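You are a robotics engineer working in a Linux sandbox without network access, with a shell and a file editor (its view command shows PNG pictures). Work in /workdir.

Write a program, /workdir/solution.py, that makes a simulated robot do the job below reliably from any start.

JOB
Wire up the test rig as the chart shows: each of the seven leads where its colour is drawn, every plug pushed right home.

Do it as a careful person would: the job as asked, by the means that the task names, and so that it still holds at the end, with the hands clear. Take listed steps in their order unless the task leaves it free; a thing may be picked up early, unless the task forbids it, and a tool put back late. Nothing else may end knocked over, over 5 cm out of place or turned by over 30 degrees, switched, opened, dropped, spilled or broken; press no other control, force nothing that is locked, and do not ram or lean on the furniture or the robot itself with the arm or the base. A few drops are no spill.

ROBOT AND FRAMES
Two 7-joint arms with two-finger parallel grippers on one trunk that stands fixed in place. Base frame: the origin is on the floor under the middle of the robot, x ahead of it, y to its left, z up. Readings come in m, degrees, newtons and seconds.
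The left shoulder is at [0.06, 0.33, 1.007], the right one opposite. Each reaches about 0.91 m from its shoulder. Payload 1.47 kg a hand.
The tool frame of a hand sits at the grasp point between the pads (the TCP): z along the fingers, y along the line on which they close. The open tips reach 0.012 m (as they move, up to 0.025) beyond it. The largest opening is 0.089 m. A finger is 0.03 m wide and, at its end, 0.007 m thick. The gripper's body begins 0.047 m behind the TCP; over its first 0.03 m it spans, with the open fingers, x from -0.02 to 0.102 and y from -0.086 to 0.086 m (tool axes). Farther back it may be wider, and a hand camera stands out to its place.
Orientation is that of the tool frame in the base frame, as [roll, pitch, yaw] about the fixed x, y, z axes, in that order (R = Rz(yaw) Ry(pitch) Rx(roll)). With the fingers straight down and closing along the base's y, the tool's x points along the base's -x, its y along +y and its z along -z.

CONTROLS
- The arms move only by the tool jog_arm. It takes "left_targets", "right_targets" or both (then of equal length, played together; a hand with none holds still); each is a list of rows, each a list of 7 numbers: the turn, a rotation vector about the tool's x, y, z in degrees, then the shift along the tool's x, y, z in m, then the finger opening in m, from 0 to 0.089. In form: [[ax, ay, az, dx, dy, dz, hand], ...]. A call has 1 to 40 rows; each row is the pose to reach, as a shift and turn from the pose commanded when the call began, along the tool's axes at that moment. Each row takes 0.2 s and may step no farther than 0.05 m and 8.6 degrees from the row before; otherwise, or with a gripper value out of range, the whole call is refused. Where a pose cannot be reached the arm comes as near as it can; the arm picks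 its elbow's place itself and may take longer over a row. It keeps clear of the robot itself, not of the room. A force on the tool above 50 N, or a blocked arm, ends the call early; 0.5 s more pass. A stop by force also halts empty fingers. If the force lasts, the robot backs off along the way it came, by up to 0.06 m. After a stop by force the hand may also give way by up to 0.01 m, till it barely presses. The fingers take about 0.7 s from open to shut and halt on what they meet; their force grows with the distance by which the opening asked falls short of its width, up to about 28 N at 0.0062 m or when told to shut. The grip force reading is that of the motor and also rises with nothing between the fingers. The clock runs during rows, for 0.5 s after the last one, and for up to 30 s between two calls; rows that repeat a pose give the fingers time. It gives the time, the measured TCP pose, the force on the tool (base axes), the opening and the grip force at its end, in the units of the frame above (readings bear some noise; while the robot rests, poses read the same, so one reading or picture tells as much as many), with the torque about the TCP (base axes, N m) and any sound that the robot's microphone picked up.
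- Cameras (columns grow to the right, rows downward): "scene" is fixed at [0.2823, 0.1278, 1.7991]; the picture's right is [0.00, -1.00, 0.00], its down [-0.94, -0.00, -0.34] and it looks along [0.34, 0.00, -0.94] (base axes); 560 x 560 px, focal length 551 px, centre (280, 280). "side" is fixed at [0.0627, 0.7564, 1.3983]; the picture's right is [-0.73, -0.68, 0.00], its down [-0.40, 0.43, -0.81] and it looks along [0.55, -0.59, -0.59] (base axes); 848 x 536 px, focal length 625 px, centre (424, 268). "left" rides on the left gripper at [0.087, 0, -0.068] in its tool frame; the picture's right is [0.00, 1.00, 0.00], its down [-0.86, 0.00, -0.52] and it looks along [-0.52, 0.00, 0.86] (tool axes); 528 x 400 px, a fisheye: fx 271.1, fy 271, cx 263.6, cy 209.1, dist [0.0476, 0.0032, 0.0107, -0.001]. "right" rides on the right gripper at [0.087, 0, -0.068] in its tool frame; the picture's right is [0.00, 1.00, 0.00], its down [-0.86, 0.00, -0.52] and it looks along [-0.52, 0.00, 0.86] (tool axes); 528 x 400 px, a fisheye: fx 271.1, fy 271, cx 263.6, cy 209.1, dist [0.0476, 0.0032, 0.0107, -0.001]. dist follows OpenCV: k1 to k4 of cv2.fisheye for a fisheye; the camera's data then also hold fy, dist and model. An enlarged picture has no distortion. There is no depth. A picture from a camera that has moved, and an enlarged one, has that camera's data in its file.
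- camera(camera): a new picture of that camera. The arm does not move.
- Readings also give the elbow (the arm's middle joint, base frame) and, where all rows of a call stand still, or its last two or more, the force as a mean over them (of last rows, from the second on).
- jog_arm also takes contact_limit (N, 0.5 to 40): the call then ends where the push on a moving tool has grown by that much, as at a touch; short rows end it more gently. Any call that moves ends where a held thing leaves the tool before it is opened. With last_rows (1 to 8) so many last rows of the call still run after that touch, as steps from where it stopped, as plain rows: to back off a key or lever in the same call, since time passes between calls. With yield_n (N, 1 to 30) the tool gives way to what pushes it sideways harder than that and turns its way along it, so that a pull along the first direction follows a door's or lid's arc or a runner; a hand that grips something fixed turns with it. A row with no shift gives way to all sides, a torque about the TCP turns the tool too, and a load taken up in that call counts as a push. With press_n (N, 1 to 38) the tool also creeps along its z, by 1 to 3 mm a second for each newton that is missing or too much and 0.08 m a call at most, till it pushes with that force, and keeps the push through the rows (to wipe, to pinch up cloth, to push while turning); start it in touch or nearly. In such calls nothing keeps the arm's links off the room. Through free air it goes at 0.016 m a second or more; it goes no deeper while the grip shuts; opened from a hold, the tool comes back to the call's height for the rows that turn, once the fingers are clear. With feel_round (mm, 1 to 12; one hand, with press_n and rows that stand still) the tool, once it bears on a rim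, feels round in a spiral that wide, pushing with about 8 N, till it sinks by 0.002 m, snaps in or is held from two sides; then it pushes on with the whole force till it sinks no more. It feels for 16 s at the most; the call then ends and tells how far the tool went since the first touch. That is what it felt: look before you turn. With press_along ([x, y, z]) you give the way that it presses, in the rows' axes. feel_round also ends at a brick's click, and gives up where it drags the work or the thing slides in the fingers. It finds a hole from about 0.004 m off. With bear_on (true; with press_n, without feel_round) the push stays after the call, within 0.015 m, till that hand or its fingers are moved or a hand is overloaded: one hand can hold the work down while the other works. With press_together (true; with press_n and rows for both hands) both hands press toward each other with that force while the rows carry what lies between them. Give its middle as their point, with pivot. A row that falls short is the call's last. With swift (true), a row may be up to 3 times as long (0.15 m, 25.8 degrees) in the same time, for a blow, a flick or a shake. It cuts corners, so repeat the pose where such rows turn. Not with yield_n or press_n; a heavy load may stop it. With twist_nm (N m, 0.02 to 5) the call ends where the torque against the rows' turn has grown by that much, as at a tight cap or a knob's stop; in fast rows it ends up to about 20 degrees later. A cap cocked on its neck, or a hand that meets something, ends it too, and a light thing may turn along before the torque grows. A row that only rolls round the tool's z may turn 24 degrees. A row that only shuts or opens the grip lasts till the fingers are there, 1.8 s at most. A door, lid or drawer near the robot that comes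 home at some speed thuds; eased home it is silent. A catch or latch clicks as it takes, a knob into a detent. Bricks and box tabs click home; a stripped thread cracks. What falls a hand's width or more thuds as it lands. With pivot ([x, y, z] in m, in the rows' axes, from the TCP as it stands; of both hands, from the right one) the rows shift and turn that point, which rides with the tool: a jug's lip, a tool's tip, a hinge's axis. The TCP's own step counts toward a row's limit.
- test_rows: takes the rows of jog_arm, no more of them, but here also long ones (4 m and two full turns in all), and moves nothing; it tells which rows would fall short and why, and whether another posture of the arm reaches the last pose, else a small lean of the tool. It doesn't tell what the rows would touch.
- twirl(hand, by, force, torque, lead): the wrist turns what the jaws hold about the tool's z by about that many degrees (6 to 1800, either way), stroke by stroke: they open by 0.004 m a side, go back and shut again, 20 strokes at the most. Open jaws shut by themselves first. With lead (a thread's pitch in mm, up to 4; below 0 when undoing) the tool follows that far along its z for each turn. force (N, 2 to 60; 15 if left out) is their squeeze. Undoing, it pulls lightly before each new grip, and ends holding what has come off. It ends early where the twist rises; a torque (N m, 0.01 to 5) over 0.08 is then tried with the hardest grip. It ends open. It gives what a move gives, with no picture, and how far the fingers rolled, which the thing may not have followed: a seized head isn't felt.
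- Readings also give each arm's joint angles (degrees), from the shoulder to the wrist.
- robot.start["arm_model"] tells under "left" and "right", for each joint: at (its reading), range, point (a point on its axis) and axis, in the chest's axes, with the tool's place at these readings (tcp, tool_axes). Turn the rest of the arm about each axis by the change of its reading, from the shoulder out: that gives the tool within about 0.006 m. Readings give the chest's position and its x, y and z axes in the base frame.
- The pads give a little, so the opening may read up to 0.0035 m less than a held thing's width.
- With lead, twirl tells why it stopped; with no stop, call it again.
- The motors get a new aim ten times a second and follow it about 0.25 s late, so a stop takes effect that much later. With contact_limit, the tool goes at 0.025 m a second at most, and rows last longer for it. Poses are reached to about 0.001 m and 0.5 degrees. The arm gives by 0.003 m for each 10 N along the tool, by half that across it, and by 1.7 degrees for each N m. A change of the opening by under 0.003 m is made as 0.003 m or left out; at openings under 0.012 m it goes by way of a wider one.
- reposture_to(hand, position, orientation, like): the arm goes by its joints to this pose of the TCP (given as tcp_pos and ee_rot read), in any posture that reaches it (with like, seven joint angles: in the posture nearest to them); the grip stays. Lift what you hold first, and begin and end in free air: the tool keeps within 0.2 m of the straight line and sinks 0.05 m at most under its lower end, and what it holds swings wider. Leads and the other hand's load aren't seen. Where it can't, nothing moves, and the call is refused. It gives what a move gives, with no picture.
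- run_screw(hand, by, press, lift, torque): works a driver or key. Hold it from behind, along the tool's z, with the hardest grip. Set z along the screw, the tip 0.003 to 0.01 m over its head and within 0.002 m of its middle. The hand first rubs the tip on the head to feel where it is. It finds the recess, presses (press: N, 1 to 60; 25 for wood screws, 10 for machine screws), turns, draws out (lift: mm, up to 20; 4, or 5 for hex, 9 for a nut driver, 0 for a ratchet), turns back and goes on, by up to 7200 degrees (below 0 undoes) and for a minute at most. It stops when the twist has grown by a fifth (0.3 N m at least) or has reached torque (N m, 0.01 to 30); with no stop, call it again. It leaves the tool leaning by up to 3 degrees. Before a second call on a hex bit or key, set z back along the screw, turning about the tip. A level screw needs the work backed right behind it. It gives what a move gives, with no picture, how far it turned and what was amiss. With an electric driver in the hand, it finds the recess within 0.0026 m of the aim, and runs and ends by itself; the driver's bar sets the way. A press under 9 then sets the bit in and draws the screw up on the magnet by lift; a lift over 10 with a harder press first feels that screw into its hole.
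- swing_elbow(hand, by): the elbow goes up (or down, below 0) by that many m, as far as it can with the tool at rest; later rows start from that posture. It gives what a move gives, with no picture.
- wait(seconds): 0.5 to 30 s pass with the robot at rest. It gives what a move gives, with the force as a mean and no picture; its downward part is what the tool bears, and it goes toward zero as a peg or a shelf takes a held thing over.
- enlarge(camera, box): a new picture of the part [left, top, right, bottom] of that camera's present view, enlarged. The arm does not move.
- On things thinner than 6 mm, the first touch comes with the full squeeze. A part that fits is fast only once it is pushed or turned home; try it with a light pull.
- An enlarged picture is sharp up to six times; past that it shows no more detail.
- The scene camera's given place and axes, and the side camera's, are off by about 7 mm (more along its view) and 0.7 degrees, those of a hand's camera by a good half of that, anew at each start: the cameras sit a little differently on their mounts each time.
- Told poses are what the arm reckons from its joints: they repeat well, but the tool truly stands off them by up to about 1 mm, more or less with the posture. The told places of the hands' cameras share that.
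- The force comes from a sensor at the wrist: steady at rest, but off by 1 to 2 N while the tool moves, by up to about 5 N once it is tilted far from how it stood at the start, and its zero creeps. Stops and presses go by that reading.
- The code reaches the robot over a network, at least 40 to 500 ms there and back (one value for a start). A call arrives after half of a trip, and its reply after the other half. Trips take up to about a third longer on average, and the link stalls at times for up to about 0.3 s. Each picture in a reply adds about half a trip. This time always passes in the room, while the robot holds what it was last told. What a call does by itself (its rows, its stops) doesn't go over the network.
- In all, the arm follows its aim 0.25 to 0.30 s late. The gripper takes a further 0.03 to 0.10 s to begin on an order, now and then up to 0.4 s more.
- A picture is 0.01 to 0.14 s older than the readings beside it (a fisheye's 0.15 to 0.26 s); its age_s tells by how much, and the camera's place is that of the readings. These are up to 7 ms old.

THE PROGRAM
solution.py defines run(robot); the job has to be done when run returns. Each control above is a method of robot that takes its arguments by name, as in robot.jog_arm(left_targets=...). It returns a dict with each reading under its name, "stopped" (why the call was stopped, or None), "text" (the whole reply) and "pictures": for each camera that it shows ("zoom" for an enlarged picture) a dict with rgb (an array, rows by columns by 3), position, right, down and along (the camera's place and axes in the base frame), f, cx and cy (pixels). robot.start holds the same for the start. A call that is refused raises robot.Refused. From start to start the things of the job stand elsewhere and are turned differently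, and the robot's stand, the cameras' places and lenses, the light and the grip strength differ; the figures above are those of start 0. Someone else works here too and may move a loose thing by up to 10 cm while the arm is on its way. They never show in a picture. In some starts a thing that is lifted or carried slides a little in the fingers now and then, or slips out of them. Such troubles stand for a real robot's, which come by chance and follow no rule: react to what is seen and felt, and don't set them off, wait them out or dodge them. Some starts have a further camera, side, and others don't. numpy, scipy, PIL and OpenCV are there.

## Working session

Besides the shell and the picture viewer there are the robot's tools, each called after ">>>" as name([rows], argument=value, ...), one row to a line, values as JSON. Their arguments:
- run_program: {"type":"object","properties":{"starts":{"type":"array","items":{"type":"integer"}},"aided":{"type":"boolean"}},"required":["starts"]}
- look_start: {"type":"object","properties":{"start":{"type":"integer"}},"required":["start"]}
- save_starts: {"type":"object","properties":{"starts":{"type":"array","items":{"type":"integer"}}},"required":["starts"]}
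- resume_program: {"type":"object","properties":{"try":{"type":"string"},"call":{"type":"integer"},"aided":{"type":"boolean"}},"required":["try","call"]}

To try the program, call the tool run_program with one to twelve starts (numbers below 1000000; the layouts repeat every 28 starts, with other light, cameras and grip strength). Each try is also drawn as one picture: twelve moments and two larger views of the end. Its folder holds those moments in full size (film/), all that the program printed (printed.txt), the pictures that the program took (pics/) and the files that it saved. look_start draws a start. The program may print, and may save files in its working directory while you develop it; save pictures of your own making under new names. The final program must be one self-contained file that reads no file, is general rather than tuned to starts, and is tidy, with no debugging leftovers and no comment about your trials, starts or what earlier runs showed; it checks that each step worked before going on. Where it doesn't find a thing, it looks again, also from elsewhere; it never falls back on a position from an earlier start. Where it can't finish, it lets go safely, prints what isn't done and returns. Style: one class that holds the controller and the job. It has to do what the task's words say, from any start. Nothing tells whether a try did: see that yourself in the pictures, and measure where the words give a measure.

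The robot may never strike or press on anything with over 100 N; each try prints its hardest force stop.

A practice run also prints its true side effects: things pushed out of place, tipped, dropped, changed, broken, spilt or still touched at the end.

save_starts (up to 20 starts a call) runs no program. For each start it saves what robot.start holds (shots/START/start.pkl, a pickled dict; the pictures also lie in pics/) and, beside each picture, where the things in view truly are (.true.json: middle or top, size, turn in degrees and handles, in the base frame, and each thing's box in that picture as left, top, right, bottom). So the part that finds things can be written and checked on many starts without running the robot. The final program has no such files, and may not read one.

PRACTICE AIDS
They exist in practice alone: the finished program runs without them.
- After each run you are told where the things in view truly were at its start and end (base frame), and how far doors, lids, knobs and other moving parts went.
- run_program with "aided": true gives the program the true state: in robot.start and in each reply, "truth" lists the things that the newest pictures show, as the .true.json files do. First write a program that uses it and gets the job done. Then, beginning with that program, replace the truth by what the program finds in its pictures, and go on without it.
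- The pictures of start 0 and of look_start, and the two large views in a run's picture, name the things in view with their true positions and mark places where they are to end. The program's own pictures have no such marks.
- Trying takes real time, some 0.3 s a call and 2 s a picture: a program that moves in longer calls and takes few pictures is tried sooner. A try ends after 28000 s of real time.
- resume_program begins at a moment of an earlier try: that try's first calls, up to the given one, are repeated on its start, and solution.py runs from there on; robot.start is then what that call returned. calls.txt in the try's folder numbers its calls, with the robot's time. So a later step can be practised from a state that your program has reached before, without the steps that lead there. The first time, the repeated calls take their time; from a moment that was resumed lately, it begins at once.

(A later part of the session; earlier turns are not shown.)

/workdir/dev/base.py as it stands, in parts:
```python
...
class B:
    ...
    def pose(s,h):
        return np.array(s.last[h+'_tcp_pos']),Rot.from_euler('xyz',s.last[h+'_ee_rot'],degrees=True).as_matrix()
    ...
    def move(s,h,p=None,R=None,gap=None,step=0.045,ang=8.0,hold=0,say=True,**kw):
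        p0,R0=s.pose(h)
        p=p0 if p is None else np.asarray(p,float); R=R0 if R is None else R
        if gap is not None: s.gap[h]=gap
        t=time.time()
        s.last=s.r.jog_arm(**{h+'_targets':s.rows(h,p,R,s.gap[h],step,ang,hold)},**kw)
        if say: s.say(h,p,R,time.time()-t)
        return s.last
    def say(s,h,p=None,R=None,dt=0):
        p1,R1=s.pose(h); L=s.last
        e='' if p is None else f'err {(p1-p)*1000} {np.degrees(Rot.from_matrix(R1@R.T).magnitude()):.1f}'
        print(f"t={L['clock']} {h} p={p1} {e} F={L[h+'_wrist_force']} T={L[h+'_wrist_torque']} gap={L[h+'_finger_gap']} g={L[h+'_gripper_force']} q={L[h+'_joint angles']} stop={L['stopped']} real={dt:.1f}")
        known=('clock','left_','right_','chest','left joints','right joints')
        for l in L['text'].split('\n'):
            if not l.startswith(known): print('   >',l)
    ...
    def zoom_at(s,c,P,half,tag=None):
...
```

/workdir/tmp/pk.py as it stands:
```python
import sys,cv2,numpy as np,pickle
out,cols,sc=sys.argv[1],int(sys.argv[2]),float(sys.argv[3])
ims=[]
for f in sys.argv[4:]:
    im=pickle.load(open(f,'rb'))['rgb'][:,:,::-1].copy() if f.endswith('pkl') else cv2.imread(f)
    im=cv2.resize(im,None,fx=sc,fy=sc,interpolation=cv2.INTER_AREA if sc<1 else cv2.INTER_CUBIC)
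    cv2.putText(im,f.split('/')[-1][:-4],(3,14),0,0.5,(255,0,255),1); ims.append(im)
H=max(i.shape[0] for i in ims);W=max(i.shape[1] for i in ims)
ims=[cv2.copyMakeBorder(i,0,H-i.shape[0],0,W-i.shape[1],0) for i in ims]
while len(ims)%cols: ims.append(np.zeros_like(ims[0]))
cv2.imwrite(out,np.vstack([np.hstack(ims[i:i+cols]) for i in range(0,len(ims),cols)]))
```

View /workdir/tmp/a.png

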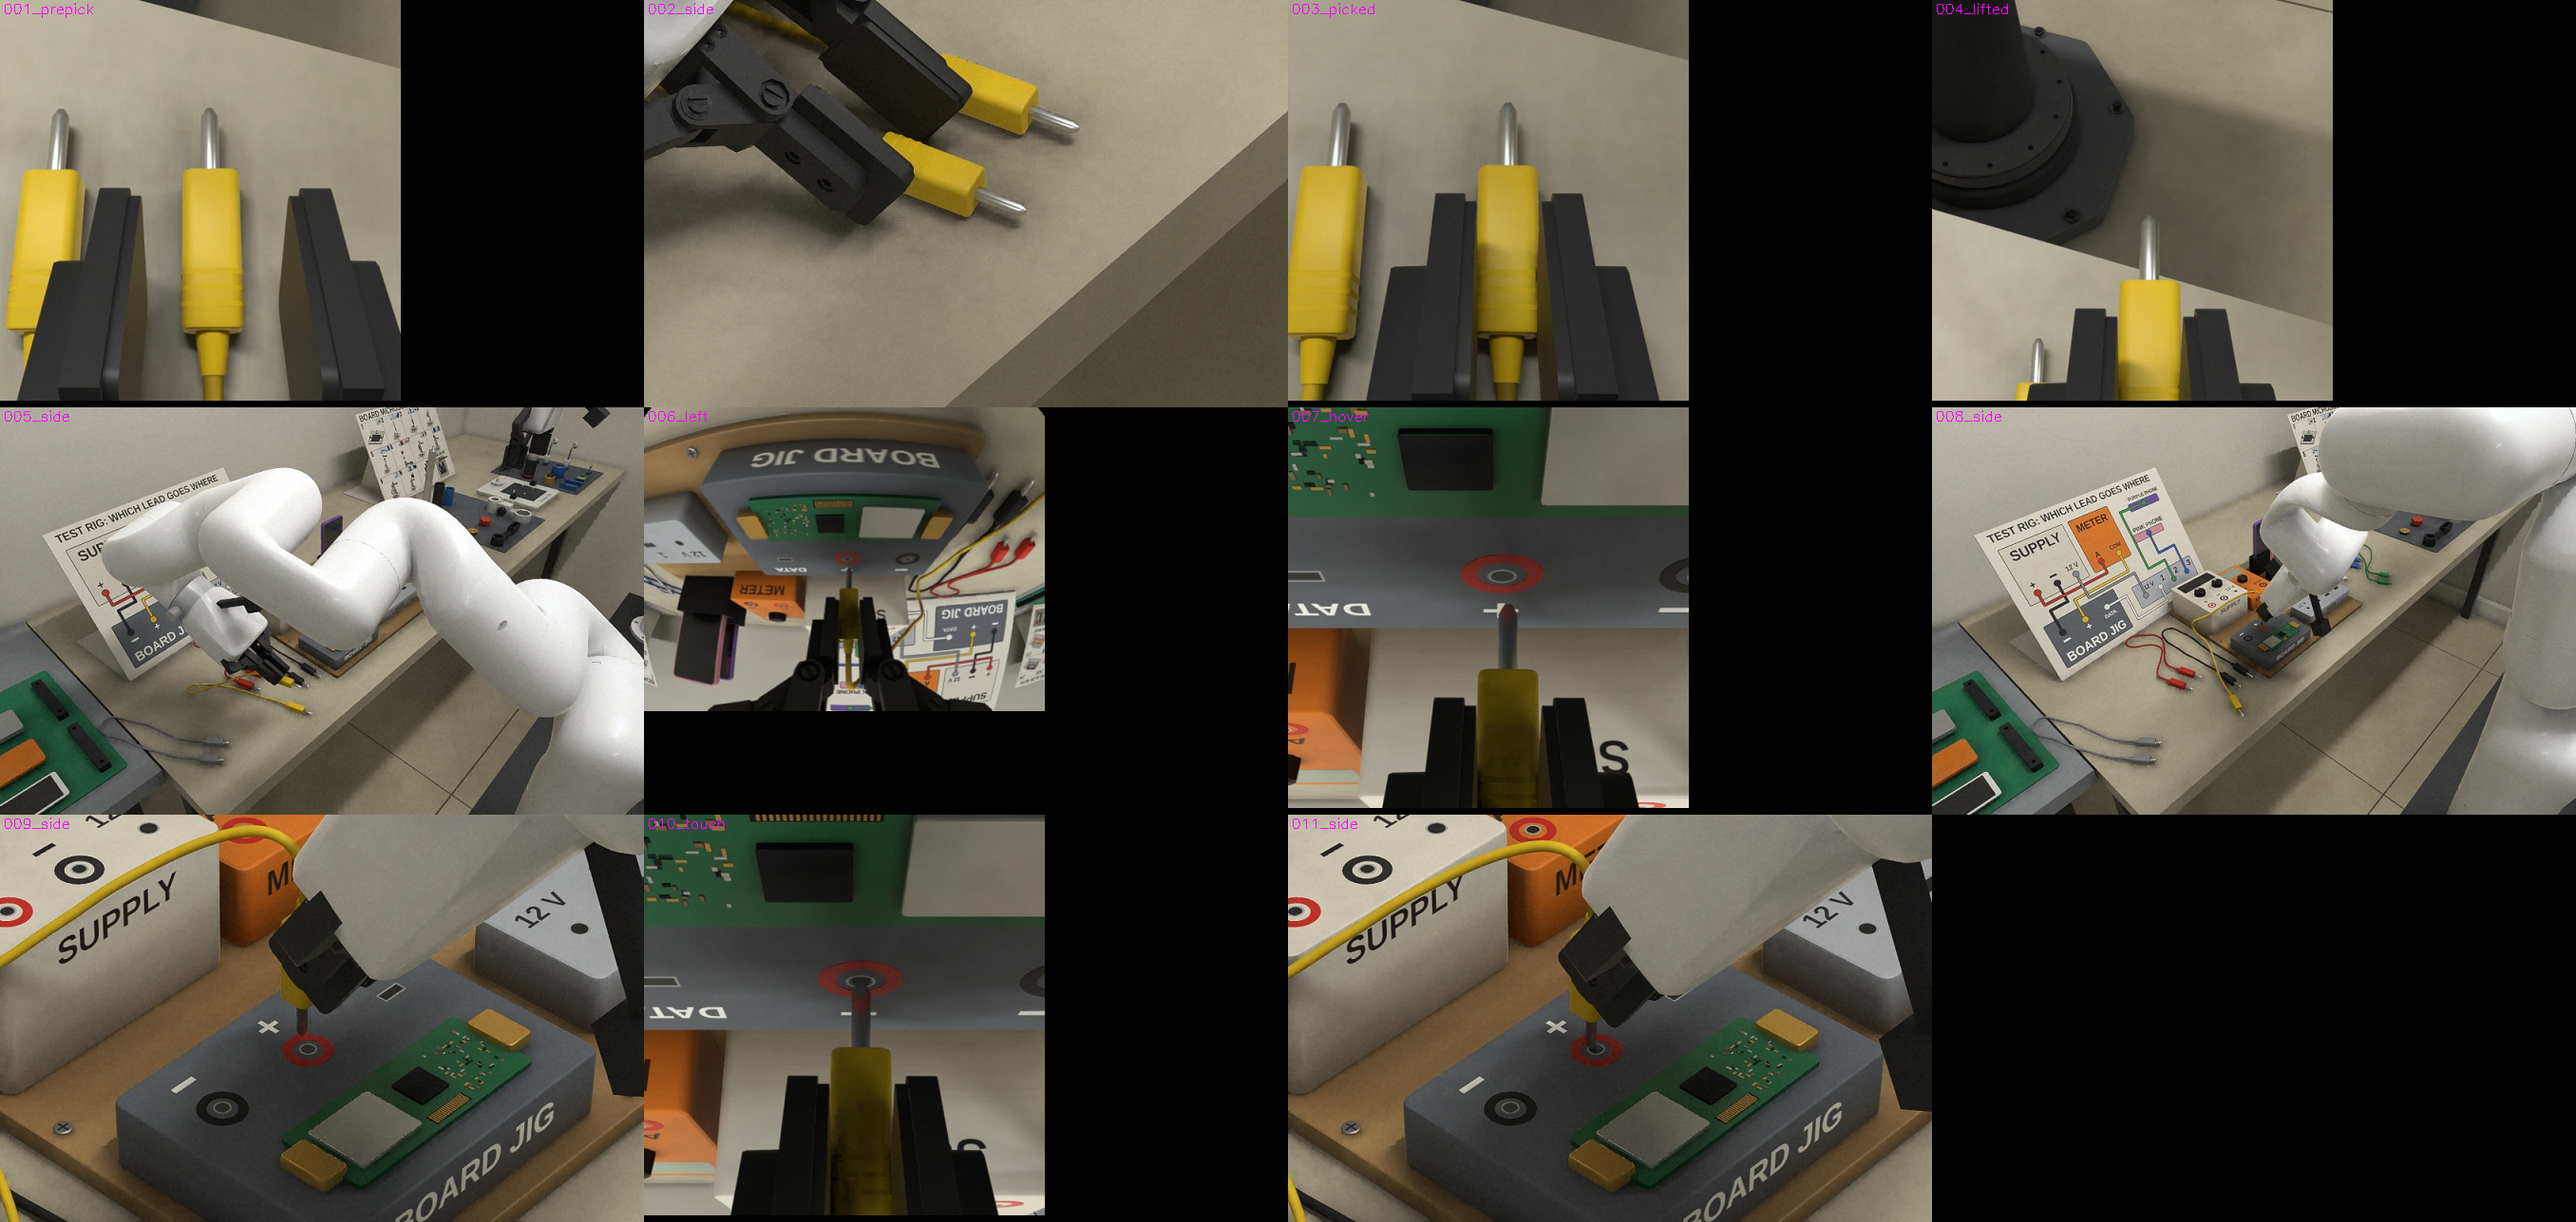

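```bash
cd /workdir; cat runs/005_start0/calls.txt | tail -5; cat > dev/e3.py <<'E'
def truth(b,name):
    return [(t['centre'],t['tilt']) for t in b.last['truth'] if t['name']==name]
def rel(b,h,d,n=1,hold=0,**kw):
    p,R=b.pose(h); d=R.T@np.array(d,float)
    rows=[[0,0,0,*[float(x) for x in d*k/n],b.gap[h]] for k in range(1,n+1)]
    t=time.time(); b.last=b.r.jog_arm(**{h+'_targets':rows+[rows[-1]]*hold},**kw); b.say(h,dt=time.time()-t)
def run(robot):
    b=B(robot); h='left'; b.gap[h]=0.0
    S=np.array([0.5683,0.1811,0.7875])
    rel(b,h,[0,0,0.003],hold=2)
    b.last=robot.wait(seconds=1); b.say(h)
    rel(b,h,[-0.0012,0,0],hold=2)
    b.last=robot.wait(seconds=1); b.say(h)
    for i in range(12):
        rel(b,h,[0,0,-0.002],n=1,hold=2); print(b.last[h+'_mean force'] if h+'_mean force' in b.last else None,truth(b,'yellow plug')[:1])
        if b.last[h+'_wrist_force'][2]>25: break
    b.zoom_at(h,S+[0,0,0.01],60,'in'); b.zoom_at('side',S+[0,0,0.02],45,'side')
    print(truth(b,'yellow plug'))
E
cat dev/base.py dev/e3.py > solution.py; sed -i "s/print(f\"t={L\['clock'\]} {h} p={p1} {e} F={L\[h+'_wrist_force'\]} T={L\[h+'_wrist_torque'\]} gap={L\[h+'_finger_gap'\]} g={L\[h+'_gripper_force'\]} q={L\[h+'_joint angles'\]} stop={L\['stopped'\]} real={dt:.1f}\")/print(f\"t={L['clock']} {h[0]} p={p1} {e} F={L[h+'_wrist_force']} T={L[h+'_wrist_torque']} gap={L[h+'_finger_gap']} q={[round(x) for x in L[h+'_joint angles']]} real={dt:.1f}\")/" dev/base.py;  cat dev/base.py dev/e3.py > solution.py
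```

```text
19 26.1 s camera
20 26.5 s enlarge
21 29.4 s jog_arm
22 29.8 s enlarge
23 30.2 s enlarge
```

>>> resume_program(try="005_start0", call=21, aided=true)

```text
start 0: the program ran to its end; ended at 55 s after 19 calls; force stops 0; side effects: tr yellow lead a is still touched; picture: runs/006_start0/film.png
truly, at the start (base frame, m): black lead middle [0.658, 0.296, 0.753]; black plug middle [0.53, 0.311, 0.756], turned -89.0 degrees; black plug middle [0.531, 0.277, 0.756], turned -89.0 degrees; red lead middle [0.707, 0.357, 0.753]; red plug middle [0.59, 0.383, 0.756], turned -72.0 degrees; red plug middle [0.601, 0.351, 0.756], turned -72.0 degrees; yellow lead middle [0.596, 0.415, 0.753]; yellow plug middle [0.468, 0.393, 0.756], turned -73.0 degrees; yellow plug middle [0.478, 0.36, 0.756], turned -73.0 degrees; grey lead middle [0.625, 0.576, 0.753]; grey plug middle [0.506, 0.529, 0.756], turned -51.0 degrees; grey plug middle [0.527, 0.503, 0.756], turned -51.0 degrees; white lead middle [0.702, -0.17, 0.754]; white plug middle [0.592, -0.111, 0.754], turned -106.0 degrees; white plug middle [0.582, -0.139, 0.754], turned -111.0 degrees; blue lead middle [0.716, -0.179, 0.754]
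truly, at the end (base frame, m): black lead middle [0.658, 0.296, 0.753]; black plug middle [0.53, 0.311, 0.756], turned -89.0 degrees; black plug middle [0.531, 0.277, 0.756], turned -89.0 degrees; red lead middle [0.707, 0.357, 0.753]; red plug middle [0.59, 0.383, 0.756], turned -72.0 degrees; red plug middle [0.601, 0.351, 0.756], turned -72.0 degrees; yellow lead middle [0.61, 0.263, 0.791]; yellow plug middle [0.568, 0.182, 0.799], turned -90.0 degrees; yellow plug middle [0.476, 0.349, 0.756], turned -80.0 degrees; grey lead middle [0.625, 0.576, 0.753]; grey plug middle [0.506, 0.529, 0.756], turned -51.0 degrees; grey plug middle [0.527, 0.503, 0.756], turned -51.0 degrees; white lead middle [0.702, -0.17, 0.754]; white plug middle [0.592, -0.111, 0.754], turned -106.0 degrees; white plug middle [0.582, -0.139, 0.754], turned -111.0 degrees; blue lead middle [0.716, -0.179, 0.754]
 21, 136, -80, 10, -92] real=0.0
t=34.1 l p=[0.5468 0.1811 0.8447]  F=[0.3, 0.5, -0.2] T=[-0.02, 0.04, -0.02] gap=0.012 q=[-9, 10, 21, 136, -80, 10, -92] real=2.3
t=35.9 l p=[0.5469 0.1811 0.8447]  F=[0.2, 0.7, -0.2] T=[-0.04, 0.03, -0.04] gap=0.012 q=[-9, 10, 21, 136, -80, 10, -92] real=0.0
t=37.4 l p=[0.547  0.181  0.8424]  F=[0.4, 0.8, 0.1] T=[-0.06, 0.06, -0.06] gap=0.012 q=[-8, 10, 21, 136, -81, 10, -91] real=2.9
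[0.31, 0.76, -0.01] [([0.568, 0.182, 0.812], 1)]
t=38.8 l p=[0.547  0.1813 0.8403]  F=[0.2, 0.4, -0.1] T=[-0.02, 0.03, -0.03] gap=0.012 q=[-8, 11, 21, 136, -82, 10, -90] real=2.3
[0.11, 0.49, -0.11] [([0.568, 0.182, 0.81], 1)]
t=40.2 l p=[0.5461 0.1808 0.8386]  F=[-1.1, 0.3, 1.9] T=[-0.1, 0.1, -0.05] gap=0.012 q=[-8, 11, 21, 136, -83, 10, -89] real=3.0
[-1.29, 0.44, 1.88] [([0.567, 0.182, 0.808], 1)]
t=41.6 l p=[0.5463 0.1811 0.8378]  F=[-0.8, -1.0, 2.9] T=[-0.14, 0.04, -0.07] gap=0.012 q=[-8, 11, 20, 136, -84, 10, -88] real=2.9
[-0.8, -1.0, 2.8] [([0.567, 0.182, 0.807], 1)]
t=43.1 l p=[0.5464 0.181  0.8365]  F=[-1.4, 0.1, 4.7] T=[-0.1, 0.06, -0.06] gap=0.012 q=[-8, 11, 20, 135, -85, 10, -87] real=2.8
[-1.64, -0.04, 4.57] [([0.567, 0.182, 0.806], 1)]
t=44.5 l p=[0.5464 0.1811 0.8335]  F=[-0.3, -1.8, 2.9] T=[-0.12, 0.02, -0.06] gap=0.012 q=[-8, 12, 20, 135, -86, 10, -86] real=2.8
[-0.53, -1.4, 3.12] [([0.567, 0.182, 0.803], 1)]
t=45.9 l p=[0.5463 0.1811 0.832 ]  F=[-2.3, -0.5, 5.2] T=[-0.1, 0.13, -0.05] gap=0.012 q=[-8, 12, 20, 135, -86, 10, -86] real=2.8
[-2.41, -0.51, 5.11] [([0.567, 0.182, 0.801], 1)]
t=47.3 l p=[0.5462 0.1812 0.8316]  F=[-2.2, -1.5, 6.3] T=[-0.11, -0.04, -0.06] gap=0.012 q=[-8, 12, 20, 135, -88, 10, -85] real=2.6
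[-1.96, -1.35, 6.25] [([0.567, 0.182, 0.801], 1)]
t=48.8 l p=[0.5466 0.1813 0.8306]  F=[-2.5, -0.9, 8.5] T=[-0.11, -0.08, -0.06] gap=0.012 q=[-8, 12, 20, 135, -88, 10, -85] real=2.9
[-2.97, -0.44, 9.25] [([0.568, 0.182, 0.8], 1)]
t=50.2 l p=[0.5467 0.1812 0.8303]  F=[-4.1, 0.3, 12.3] T=[0.0, -0.05, -0.01] gap=0.012 q=[-8, 12, 20, 135, -88, 10, -84] real=2.6
[-4.12, 0.4, 12.42] [([0.568, 0.182, 0.8], 1)]
t=51.6 l p=[0.5469 0.181  0.8299]  F=[-5.6, 1.2, 15.9] T=[0.01, -0.13, -0.01] gap=0.012 q=[-8, 13, 20, 135, -89, 10, -83] real=2.8
[-5.49, 1.17, 15.9] [([0.568, 0.182, 0.8], 2)]
t=53.1 l p=[0.547  0.1811 0.8297]  F=[-6.1, 0.4, 18.0] T=[-0.02, -0.13, -0.02] gap=0.012 q=[-8, 13, 20, 134, -90, 10, -82] real=2.5
[-6.28, 0.41, 17.92] [([0.568, 0.182, 0.799], 2)]
[([0.568, 0.182, 0.799], 2), ([0.476, 0.349, 0.756], 90)]
```

```bash
cd /workdir; tail -4 runs/006_start0/calls.txt; python3 tmp/pk.py tmp/a.png 2 1 runs/006_start0/*.pkl; cat > dev/e3.py <<'E'
def truth(b,name):
    return [(t['centre'],t['tilt']) for t in b.last['truth'] if t['name']==name]
def rel(b,h,d,n=1,hold=0,**kw):
    p,R=b.pose(h); d=R.T@np.array(d,float)
    rows=[[0,0,0,*[float(x) for x in d*k/n],b.gap[h]] for k in range(1,n+1)]
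    t=time.time(); b.last=b.r.jog_arm(**{h+'_targets':rows+[rows[-1]]*hold},**kw); b.say(h,dt=time.time()-t)
def run(robot):
    b=B(robot); h='left'; b.gap[h]=0.0
    S=np.array([0.5683,0.1811,0.7875])
    for i in range(8):
        rel(b,h,[0,0,-0.002],n=1,hold=2); print(truth(b,'yellow plug')[:1])
        if b.last[h+'_wrist_force'][2]>30: break
    b.zoom_at(h,S+[0,0,0.01],60,'in'); b.zoom_at('side',S+[0,0,0.02],45,'side')
    for i in range(16):
        rel(b,h,[0,0,0.003],n=1,hold=2); print(truth(b,'yellow plug')[:1])
    print(truth(b,'yellow plug'))
E
cat dev/base.py dev/e3.py > solution.py
```

```text
37 53.1 s jog_arm
38 53.4 s enlarge
39 53.8 s camera
40 54.3 s enlarge
```

View /workdir/tmp/a.png

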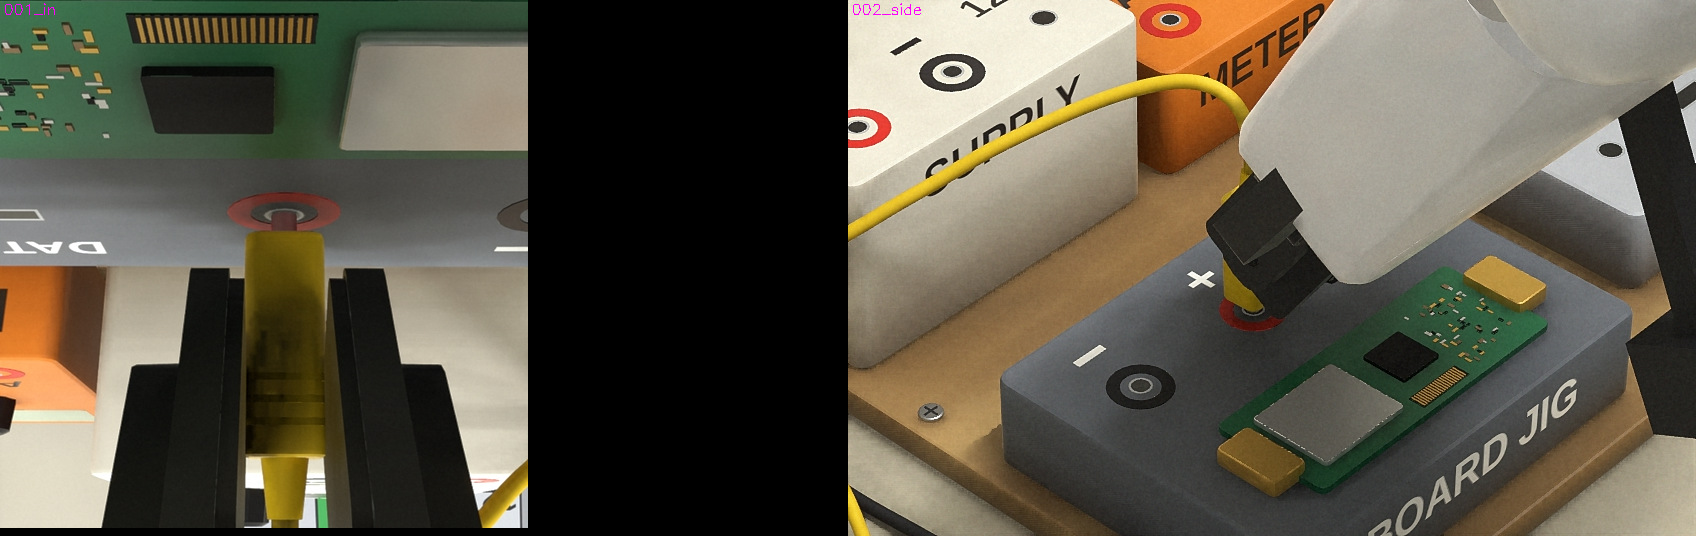

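>>> resume_program(try="006_start0", call=37, aided=true)

```text
start 0: the program ran to its end; ended at 89 s after 27 calls; force stops 0; side effects: tr yellow lead a is still touched; picture: runs/007_start0/film.png
truly, at the start (base frame, m): black lead middle [0.658, 0.296, 0.753]; black plug middle [0.53, 0.311, 0.756], turned -89.0 degrees; black plug middle [0.531, 0.277, 0.756], turned -89.0 degrees; red lead middle [0.707, 0.357, 0.753]; red plug middle [0.59, 0.383, 0.756], turned -72.0 degrees; red plug middle [0.601, 0.351, 0.756], turned -72.0 degrees; yellow lead middle [0.596, 0.415, 0.753]; yellow plug middle [0.468, 0.393, 0.756], turned -73.0 degrees; yellow plug middle [0.478, 0.36, 0.756], turned -73.0 degrees; grey lead middle [0.625, 0.576, 0.753]; grey plug middle [0.506, 0.529, 0.756], turned -51.0 degrees; grey plug middle [0.527, 0.503, 0.756], turned -51.0 degrees; white lead middle [0.702, -0.17, 0.754]; white plug middle [0.592, -0.111, 0.754], turned -106.0 degrees; white plug middle [0.582, -0.139, 0.754], turned -111.0 degrees; blue lead middle [0.716, -0.179, 0.754]
truly, at the end (base frame, m): black lead middle [0.658, 0.296, 0.753]; black plug middle [0.53, 0.311, 0.756], turned -89.0 degrees; black plug middle [0.531, 0.277, 0.756], turned -89.0 degrees; red lead middle [0.707, 0.357, 0.753]; red plug middle [0.59, 0.383, 0.756], turned -72.0 degrees; red plug middle [0.601, 0.351, 0.756], turned -72.0 degrees; yellow lead middle [0.607, 0.26, 0.805]; yellow plug middle [0.566, 0.183, 0.829], turned -90.0 degrees; yellow plug middle [0.476, 0.349, 0.756], turned -63.0 degrees; grey lead middle [0.625, 0.576, 0.753]; grey plug middle [0.506, 0.529, 0.756], turned -51.0 degrees; grey plug middle [0.527, 0.503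, 0.756], turned -51.0 degrees; white lead middle [0.702, -0.17, 0.754]; white plug middle [0.592, -0.111, 0.754], turned -106.0 degrees; white plug middle [0.582, -0.139, 0.754], turned -111.0 degrees; blue lead middle [0.716, -0.179, 0.754]
real=2.2
[([0.567, 0.182, 0.795], 1)]
t=68.8 l p=[0.5491 0.1812 0.818 ]  F=[-0.1, 0.2, 12.6] T=[-0.01, -0.36, -0.01] gap=0.012 q=[-7, 15, 19, 133, -96, 11, -76] real=3.1
[([0.567, 0.182, 0.795], 1)]
t=70.2 l p=[0.5492 0.1812 0.8182]  F=[2.4, -0.5, 6.8] T=[-0.02, -0.34, -0.02] gap=0.012 q=[-7, 15, 19, 133, -95, 11, -77] real=2.7
[([0.568, 0.182, 0.795], 2)]
t=71.6 l p=[0.5493 0.1813 0.8183]  F=[4.6, -1.4, 1.3] T=[-0.06, -0.32, -0.04] gap=0.012 q=[-7, 15, 19, 133, -94, 11, -78] real=1.9
[([0.568, 0.182, 0.795], 2)]
t=73.0 l p=[0.5493 0.1814 0.8184]  F=[6.9, -2.2, -4.0] T=[-0.1, -0.22, -0.06] gap=0.012 q=[-7, 15, 19, 133, -93, 10, -80] real=2.3
[([0.567, 0.182, 0.795], 2)]
t=74.5 l p=[0.5489 0.1815 0.8191]  F=[6.3, -2.8, -7.5] T=[-0.1, -0.18, -0.04] gap=0.012 q=[-7, 15, 19, 134, -92, 10, -81] real=2.8
[([0.567, 0.182, 0.796], 1)]
t=75.9 l p=[0.5483 0.1816 0.8219]  F=[6.9, -2.9, -7.9] T=[-0.16, -0.14, -0.09] gap=0.012 q=[-7, 14, 20, 134, -90, 10, -82] real=2.7
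[([0.567, 0.182, 0.799], 0)]
t=77.4 l p=[0.5482 0.1815 0.8275]  F=[4.0, -1.7, -2.1] T=[-0.17, -0.13, -0.09] gap=0.012 q=[-8, 13, 20, 134, -88, 10, -84] real=2.9
[([0.567, 0.182, 0.804], 0)]
t=78.8 l p=[0.5479 0.1818 0.832 ]  F=[1.9, -0.6, 1.6] T=[-0.05, -0.02, -0.03] gap=0.012 q=[-8, 12, 20, 135, -86, 10, -86] real=2.2
   > heard: pop
[([0.566, 0.182, 0.809], 0)]
t=80.2 l p=[0.5466 0.1819 0.8338]  F=[0.3, 0.2, 0.4] T=[0.04, -0.06, 0.01] gap=0.012 q=[-8, 12, 20, 135, -84, 10, -88] real=3.3
[([0.565, 0.183, 0.81], 0)]
t=81.6 l p=[0.5469 0.1816 0.8369]  F=[-0.1, 0.3, 0.3] T=[-0.01, 0.02, -0.02] gap=0.012 q=[-8, 11, 20, 136, -83, 10, -89] real=2.8
[([0.565, 0.182, 0.813], 0)]
t=83.1 l p=[0.5469 0.1817 0.8402]  F=[-0.2, 0.4, 0.1] T=[-0.03, 0.0, -0.03] gap=0.012 q=[-8, 11, 20, 136, -81, 10, -91] real=2.7
[([0.565, 0.182, 0.817], 0)]
t=84.5 l p=[0.5468 0.1817 0.843 ]  F=[0.0, 0.5, 0.1] T=[-0.04, 0.01, -0.03] gap=0.012 q=[-8, 10, 21, 136, -80, 10, -92] real=2.7
[([0.565, 0.182, 0.819], 0)]
t=86.0 l p=[0.5467 0.182  0.8462]  F=[-0.3, 0.5, 0.1] T=[-0.04, -0.03, -0.04] gap=0.012 q=[-8, 10, 21, 136, -78, 10, -94] real=3.3
[([0.565, 0.183, 0.823], 0)]
t=87.4 l p=[0.5468 0.1819 0.8492]  F=[0.1, 0.6, 0.3] T=[-0.04, 0.04, -0.03] gap=0.012 q=[-9, 9, 21, 137, -76, 10, -95] real=2.7
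[([0.565, 0.183, 0.826], 0)]
t=88.8 l p=[0.5468 0.182  0.8523]  F=[-0.1, 0.4, 0.2] T=[-0.02, 0.0, -0.02] gap=0.012 q=[-9, 8, 22, 137, -75, 10, -97] real=2.5
[([0.566, 0.183, 0.829], 0)]
[([0.566, 0.183, 0.829], 0), ([0.476, 0.349, 0.756], 90)]
```

```bash
cd /workdir; R=$(ls -d runs/* | tail -1); head -22 $R/printed.txt | cut -c1-200; python3 tmp/pk.py tmp/a.png 2 1 $R/*.pkl
```

```text
t=54.5 l p=[0.5473 0.1809 0.8293]  F=[-6.2, 0.9, 20.5] T=[0.0, -0.25, -0.02] gap=0.012 q=[-7, 13, 20, 134, -91, 10, -81] real=1.9
[([0.568, 0.182, 0.799], 3)]
t=56.0 l p=[0.5475 0.1808 0.8291]  F=[-7.5, 1.3, 23.7] T=[0.02, -0.29, -0.01] gap=0.012 q=[-7, 13, 20, 134, -92, 10, -80] real=2.0
[([0.568, 0.182, 0.799], 3)]
t=57.4 l p=[0.5476 0.181  0.829 ]  F=[-9.7, 1.8, 27.2] T=[0.06, -0.41, 0.02] gap=0.012 q=[-7, 13, 20, 134, -94, 10, -79] real=2.8
[([0.568, 0.182, 0.799], 3)]
t=58.8 l p=[0.5481 0.1808 0.8278]  F=[-10.1, 2.5, 28.8] T=[0.03, -0.43, -0.01] gap=0.012 q=[-7, 13, 20, 134, -95, 11, -78] real=2.5
[([0.568, 0.182, 0.799], 3)]
t=60.2 l p=[0.5483 0.1806 0.8267]  F=[-9.6, 2.5, 29.0] T=[0.06, -0.51, 0.0] gap=0.012 q=[-7, 13, 20, 134, -95, 11, -77] real=2.3
[([0.568, 0.182, 0.799], 3)]
t=61.7 l p=[0.5487 0.1809 0.8249]  F=[-9.1, 2.5, 28.7] T=[0.08, -0.5, 0.0] gap=0.012 q=[-7, 14, 20, 134, -96, 11, -76] real=1.6
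[([0.568, 0.182, 0.799], 3)]
t=63.1 l p=[0.5485 0.1814 0.8201]  F=[2.1, -0.8, 13.7] T=[-0.05, -0.45, -0.02] gap=0.012 q=[-7, 15, 20, 133, -98, 11, -75] real=3.1
   > heard: snap
[([0.567, 0.182, 0.796], 2)]
t=64.5 l p=[0.5489 0.1811 0.8179]  F=[-4.6, 1.8, 22.6] T=[0.05, -0.37, 0.03] gap=0.012 q=[-7, 15, 20, 133, -98, 11, -75] real=2.2
[([0.567, 0.182, 0.795], 1)]
t=67.3 l p=[0.5489 0.1812 0.8179]  F=[-2.3, 0.1, 18.2] T=[0.0, -0.38, 0.0] gap=0.012 q=[-7, 15, 19, 133, -98, 11, -75] real=2.2
[([0.567, 0.182, 0.795], 1)]
t=68.8 l p=[0.5491 0.1812 0.818 ]  F=[-0.1, 0.2, 12.6] T=[-0.01, -0.36, -0.01] gap=0.012 q=[-7, 15, 19, 133, -96, 11, -76] real=3.1
[([0.567, 0.182, 0.795], 1)]
t=70.2 l p=[0.5492 0.1812 0.8182]  F=[2.4, -0.5, 6.8] T=[-0.02, -0.34, -0.02] gap=0.012 q=[-7, 15, 19, 133, -95, 11, -77] real=2.7
```

View /workdir/tmp/a.png

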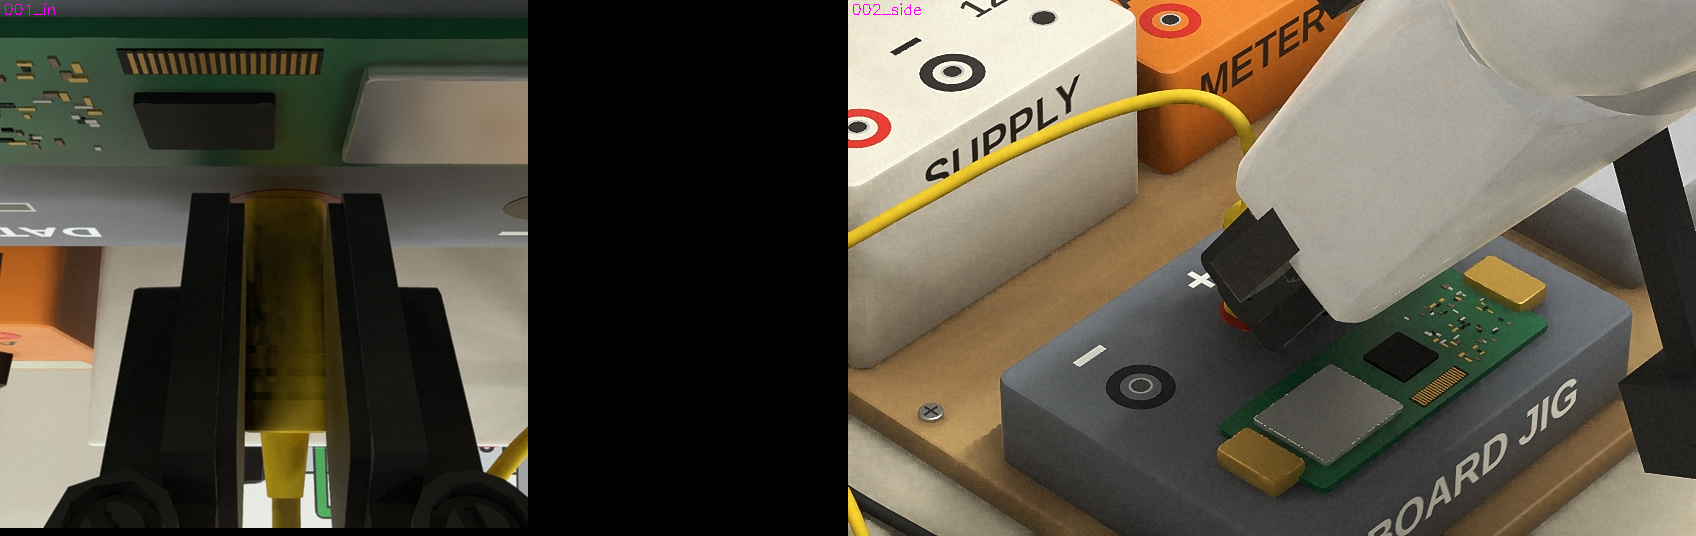

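```bash
cd /workdir; cat runs/006_start0/calls.txt | sed -n 20,27p; cat > dev/e4.py <<'E'
def truth(b,name):
    return [(t['centre'],t['tilt']) for t in b.last['truth'] if t['name']==name]
def rel(b,h,d,n=1,hold=0,along=None,**kw):
    p,R=b.pose(h); d=R.T@np.array(d,float)
    if along is not None: kw['press_along']=[float(x) for x in R.T@np.array(along,float)]
    rows=[[0,0,0,*[float(x) for x in d*k/n],b.gap[h]] for k in range(1,n+1)]
    t=time.time(); b.last=b.r.jog_arm(**{h+'_targets':rows+[rows[-1]]*hold},**kw); b.say(h,dt=time.time()-t); print('     ',b.last[h+'_ee_rot'],truth(b,'yellow plug')[:1])
def run(robot):
    b=B(robot); h='left'; b.gap[h]=0.0
    p0,R0=b.pose(h); print(b.last[h+'_ee_rot'])
    def back():
        rel(b,h,[0,0,0.035],n=7,hold=1)
        b.move(h,p0,R0,hold=2); b.move(h,p0,R0,hold=2)
    print('--- yield'); rel(b,h,[0,0,-0.03],n=15,hold=1,yield_n=1,contact_limit=20) if False else None
    for name,f in (('yield',lambda:rel(b,h,[0,0,-0.026],n=13,hold=1,yield_n=1.5)),
                   ('press',lambda:rel(b,h,[0,0,0],n=15,along=[0,0,-1],press_n=16)),
                   ('feel',lambda:rel(b,h,[0,0,0],n=3,along=[0,0,-1],press_n=18,feel_round=3)),
                   ('pressyield',lambda:rel(b,h,[0,0,0],n=15,along=[0,0,-1],press_n=16,yield_n=1.5))):
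        print('---',name)
        try: f()
        except robot.Refused as e: print('refused',e); continue
        b.last=robot.wait(seconds=0.5); b.say(h)
        back()
E
cat dev/base.py dev/e4.py > solution.py
```

```text
20 26.5 s enlarge
21 29.4 s jog_arm
22 30.9 s jog_arm
23 32.7 s wait
24 34.1 s jog_arm
25 35.9 s wait
26 37.4 s jog_arm
27 38.8 s jog_arm
```

>>> resume_program(try="006_start0", call=25, aided=true)

```text
start 0: the program ran to its end; ended at 78 s after 20 calls; force stops 0; side effects: tr yellow lead a is still touched; picture: runs/008_start0/film.png
truly, at the start (base frame, m): black lead middle [0.658, 0.296, 0.753]; black plug middle [0.53, 0.311, 0.756], turned -89.0 degrees; black plug middle [0.531, 0.277, 0.756], turned -89.0 degrees; red lead middle [0.707, 0.357, 0.753]; red plug middle [0.59, 0.383, 0.756], turned -72.0 degrees; red plug middle [0.601, 0.351, 0.756], turned -72.0 degrees; yellow lead middle [0.596, 0.415, 0.753]; yellow plug middle [0.468, 0.393, 0.756], turned -73.0 degrees; yellow plug middle [0.478, 0.36, 0.756], turned -73.0 degrees; grey lead middle [0.625, 0.576, 0.753]; grey plug middle [0.506, 0.529, 0.756], turned -51.0 degrees; grey plug middle [0.527, 0.503, 0.756], turned -51.0 degrees; white lead middle [0.702, -0.17, 0.754]; white plug middle [0.592, -0.111, 0.754], turned -106.0 degrees; white plug middle [0.582, -0.139, 0.754], turned -111.0 degrees; blue lead middle [0.716, -0.179, 0.754]
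truly, at the end (base frame, m): black lead middle [0.658, 0.296, 0.753]; black plug middle [0.53, 0.311, 0.756], turned -89.0 degrees; black plug middle [0.531, 0.277, 0.756], turned -89.0 degrees; red lead middle [0.707, 0.357, 0.753]; red plug middle [0.59, 0.383, 0.756], turned -72.0 degrees; red plug middle [0.601, 0.351, 0.756], turned -72.0 degrees; yellow lead middle [0.609, 0.262, 0.797]; yellow plug middle [0.567, 0.182, 0.815], turned -90.0 degrees; yellow plug middle [0.477, 0.349, 0.756], turned -70.0 degrees; grey lead middle [0.625, 0.576, 0.753]; grey plug middle [0.506, 0.529, 0.756], turned -51.0 degrees; grey plug middle [0.527, 0.503, 0.756], turned -51.0 degrees; white lead middle [0.702, -0.17, 0.754]; white plug middle [0.592, -0.111, 0.754], turned -106.0 degrees; white plug middle [0.582, -0.139, 0.754], turned -111.0 degrees; blue lead middle [0.716, -0.179, 0.754]
11], 0)]
t=51.3 l p=[0.5496 0.1796 0.8412]  F=[-1.6, 1.4, 15.9] T=[0.02, -0.21, -0.01] gap=0.012 q=[-7, 11, 20, 135, -86, 10, -86] real=0.0
t=53.7 l p=[0.5476 0.1809 0.8654]  F=[-0.2, 0.4, -0.2] T=[0.0, -0.03, -0.03] gap=0.012 q=[-10, 6, 23, 138, -67, 10, -103] real=4.9
      [179.9, 33.0, 179.9] [([0.569, 0.182, 0.835], 0)]
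t=55.1 l p=[0.5481 0.1809 0.8446] err [ 1.1 -0.1  0.1] 0.3 F=[0.2, 0.5, 0.3] T=[-0.03, 0.06, -0.03] gap=0.012 q=[-8, 10, 20, 136, -80, 10, -92] real=1.9
t=56.6 l p=[0.547  0.1809 0.8445] err [ 0.  -0.1  0. ] 0.2 F=[0.0, 0.6, 0.1] T=[-0.05, 0.03, -0.05] gap=0.012 q=[-8, 10, 20, 136, -80, 10, -92] real=1.8
--- feel
t=60.8 l p=[0.5454 0.1811 0.8238]  F=[0.5, 0.4, 0.6] T=[-0.05, -0.08, -0.04] gap=0.012 q=[-6, 13, 19, 134, -104, 12, -68] real=6.4
   > the left tool went since the first touch: [-0.0008, 0.0, -0.0123]
   > heard: snap
   > stopped in row 3 (left hand): it sank and bears again, or is held from two sides; the commanded pose is now the measured one
      [179.7, 36.6, -180.0] [([0.567, 0.182, 0.795], 0)]
t=62.1 l p=[0.5454 0.1811 0.8238]  F=[0.5, 0.5, 0.4] T=[-0.05, -0.07, -0.02] gap=0.012 q=[-6, 13, 19, 134, -104, 12, -68] real=0.0
t=64.5 l p=[0.5452 0.1813 0.8585]  F=[-0.6, 0.3, -0.2] T=[-0.01, -0.09, -0.02] gap=0.012 q=[-6, 7, 19, 137, -88, 10, -84] real=3.1
   > heard: pop
      [179.7, 36.6, 179.9] [([0.567, 0.182, 0.83], 0)]
t=66.0 l p=[0.5472 0.1803 0.8447] err [ 0.2 -0.7  0.2] 0.2 F=[-0.1, 0.4, 0.1] T=[-0.02, 0.0, -0.03] gap=0.012 q=[-7, 10, 20, 136, -79, 10, -93] real=1.9
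t=67.4 l p=[0.5472 0.1816 0.8448] err [0.2 0.6 0.3] 0.2 F=[0.2, 0.2, -0.1] T=[0.01, 0.02, 0.0] gap=0.012 q=[-7, 10, 20, 136, -79, 10, -93] real=1.7
--- pressyield
t=71.2 l p=[0.5464 0.1814 0.8284]  F=[-0.7, 0.6, 13.5] T=[0.0, -0.25, -0.02] gap=0.012 q=[-5, 13, 18, 134, -101, 10, -72] real=4.8
      [-179.9, 36.2, 179.7] [([0.568, 0.182, 0.799], 1)]
t=72.5 l p=[0.5464 0.1814 0.8284]  F=[-1.1, 0.7, 13.3] T=[0.0, -0.3, -0.03] gap=0.012 q=[-5, 13, 18, 134, -101, 10, -72] real=0.0
t=75.0 l p=[0.5446 0.1827 0.854 ]  F=[0.2, 0.2, -0.2] T=[0.0, 0.01, -0.01] gap=0.012 q=[-6, 8, 18, 137, -84, 9, -88] real=3.8
      [180.0, 35.1, 179.6] [([0.566, 0.183, 0.825], 1)]
t=76.5 l p=[0.5469 0.1803 0.8448] err [-0.1 -0.7  0.3] 0.5 F=[-0.2, 0.2, 0.1] T=[0.0, -0.01, -0.01] gap=0.012 q=[-6, 10, 18, 136, -81, 9, -91] real=1.7
t=77.9 l p=[0.5472 0.1812 0.8446] err [0.2 0.2 0.1] 0.4 F=[-0.1, 0.6, 0.3] T=[-0.05, 0.03, -0.03] gap=0.012 q=[-6, 10, 19, 136, -78, 10, -93] real=1.8
```

```bash
cd /workdir; R=$(ls -d runs/* | tail -1); cat $R/printed.txt | cut -c1-400
```

```text
[179.8, 33.2, 179.8]
--- yield
--- yield
t=39.5 l p=[0.5456 0.1812 0.8255]  F=[5.2, -0.4, -0.8] T=[-0.06, -0.19, -0.04] gap=0.012 q=[-7, 13, 20, 134, -91, 10, -82] real=8.2
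   > heard: snap
      [179.9, 33.5, 179.9] [([0.567, 0.182, 0.795], 0)]
t=40.9 l p=[0.5456 0.1812 0.8255]  F=[4.9, 0.2, -0.6] T=[-0.11, -0.18, -0.08] gap=0.012 q=[-7, 13, 20, 134, -91, 10, -82] real=0.0
t=43.3 l p=[0.5429 0.1817 0.859 ]  F=[0.1, 0.7, -0.2] T=[-0.05, 0.02, -0.05] gap=0.012 q=[-9, 7, 22, 138, -73, 9, -98] real=4.1
   > heard: pop
      [179.9, 33.3, 179.9] [([0.566, 0.182, 0.828], 4)]
t=44.7 l p=[0.5467 0.1814 0.8449] err [-0.3  0.4  0.4] 0.1 F=[0.4, 0.7, 0.1] T=[-0.04, 0.06, -0.04] gap=0.012 q=[-8, 10, 21, 136, -80, 10, -92] real=2.7
t=46.1 l p=[0.5469 0.1804 0.8439] err [-0.1 -0.6 -0.6] 0.1 F=[0.3, 0.5, -0.1] T=[-0.04, 0.05, -0.03] gap=0.012 q=[-8, 10, 21, 136, -81, 10, -91] real=3.2
--- press
t=50.0 l p=[0.5496 0.1796 0.8412]  F=[-1.6, 1.3, 15.8] T=[0.03, -0.21, 0.0] gap=0.012 q=[-7, 11, 20, 135, -86, 10, -86] real=5.8
      [-180.0, 34.1, 179.9] [([0.571, 0.18, 0.811], 0)]
t=51.3 l p=[0.5496 0.1796 0.8412]  F=[-1.6, 1.4, 15.9] T=[0.02, -0.21, -0.01] gap=0.012 q=[-7, 11, 20, 135, -86, 10, -86] real=0.0
t=53.7 l p=[0.5476 0.1809 0.8654]  F=[-0.2, 0.4, -0.2] T=[0.0, -0.03, -0.03] gap=0.012 q=[-10, 6, 23, 138, -67, 10, -103] real=4.9
      [179.9, 33.0, 179.9] [([0.569, 0.182, 0.835], 0)]
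t=55.1 l p=[0.5481 0.1809 0.8446] err [ 1.1 -0.1  0.1] 0.3 F=[0.2, 0.5, 0.3] T=[-0.03, 0.06, -0.03] gap=0.012 q=[-8, 10, 20, 136, -80, 10, -92] real=1.9
t=56.6 l p=[0.547  0.1809 0.8445] err [ 0.  -0.1  0. ] 0.2 F=[0.0, 0.6, 0.1] T=[-0.05, 0.03, -0.05] gap=0.012 q=[-8, 10, 20, 136, -80, 10, -92] real=1.8
--- feel
t=60.8 l p=[0.5454 0.1811 0.8238]  F=[0.5, 0.4, 0.6] T=[-0.05, -0.08, -0.04] gap=0.012 q=[-6, 13, 19, 134, -104, 12, -68] real=6.4
   > the left tool went since the first touch: [-0.0008, 0.0, -0.0123]
   > heard: snap
   > stopped in row 3 (left hand): it sank and bears again, or is held from two sides; the commanded pose is now the measured one
      [179.7, 36.6, -180.0] [([0.567, 0.182, 0.795], 0)]
t=62.1 l p=[0.5454 0.1811 0.8238]  F=[0.5, 0.5, 0.4] T=[-0.05, -0.07, -0.02] gap=0.012 q=[-6, 13, 19, 134, -104, 12, -68] real=0.0
t=64.5 l p=[0.5452 0.1813 0.8585]  F=[-0.6, 0.3, -0.2] T=[-0.01, -0.09, -0.02] gap=0.012 q=[-6, 7, 19, 137, -88, 10, -84] real=3.1
   > heard: pop
      [179.7, 36.6, 179.9] [([0.567, 0.182, 0.83], 0)]
t=66.0 l p=[0.5472 0.1803 0.8447] err [ 0.2 -0.7  0.2] 0.2 F=[-0.1, 0.4, 0.1] T=[-0.02, 0.0, -0.03] gap=0.012 q=[-7, 10, 20, 136, -79, 10, -93] real=1.9
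t=67.4 l p=[0.5472 0.1816 0.8448] err [0.2 0.6 0.3] 0.2 F=[0.2, 0.2, -0.1] T=[0.01, 0.02, 0.0] gap=0.012 q=[-7, 10, 20, 136, -79, 10, -93] real=1.7
--- pressyield
t=71.2 l p=[0.5464 0.1814 0.8284]  F=[-0.7, 0.6, 13.5] T=[0.0, -0.25, -0.02] gap=0.012 q=[-5, 13, 18, 134, -101, 10, -72] real=4.8
      [-179.9, 36.2, 179.7] [([0.568, 0.182, 0.799], 1)]
t=72.5 l p=[0.5464 0.1814 0.8284]  F=[-1.1, 0.7, 13.3] T=[0.0, -0.3, -0.03] gap=0.012 q=[-5, 13, 18, 134, -101, 10, -72] real=0.0
t=75.0 l p=[0.5446 0.1827 0.854 ]  F=[0.2, 0.2, -0.2] T=[0.0, 0.01, -0.01] gap=0.012 q=[-6, 8, 18, 137, -84, 9, -88] real=3.8
      [180.0, 35.1, 179.6] [([0.566, 0.183, 0.825], 1)]
t=76.5 l p=[0.5469 0.1803 0.8448] err [-0.1 -0.7  0.3] 0.5 F=[-0.2, 0.2, 0.1] T=[0.0, -0.01, -0.01] gap=0.012 q=[-6, 10, 18, 136, -81, 9, -91] real=1.7
t=77.9 l p=[0.5472 0.1812 0.8446] err [0.2 0.2 0.1] 0.4 F=[-0.1, 0.6, 0.3] T=[-0.05, 0.03, -0.03] gap=0.012 q=[-6, 10, 19, 136, -78, 10, -93] real=1.8
```

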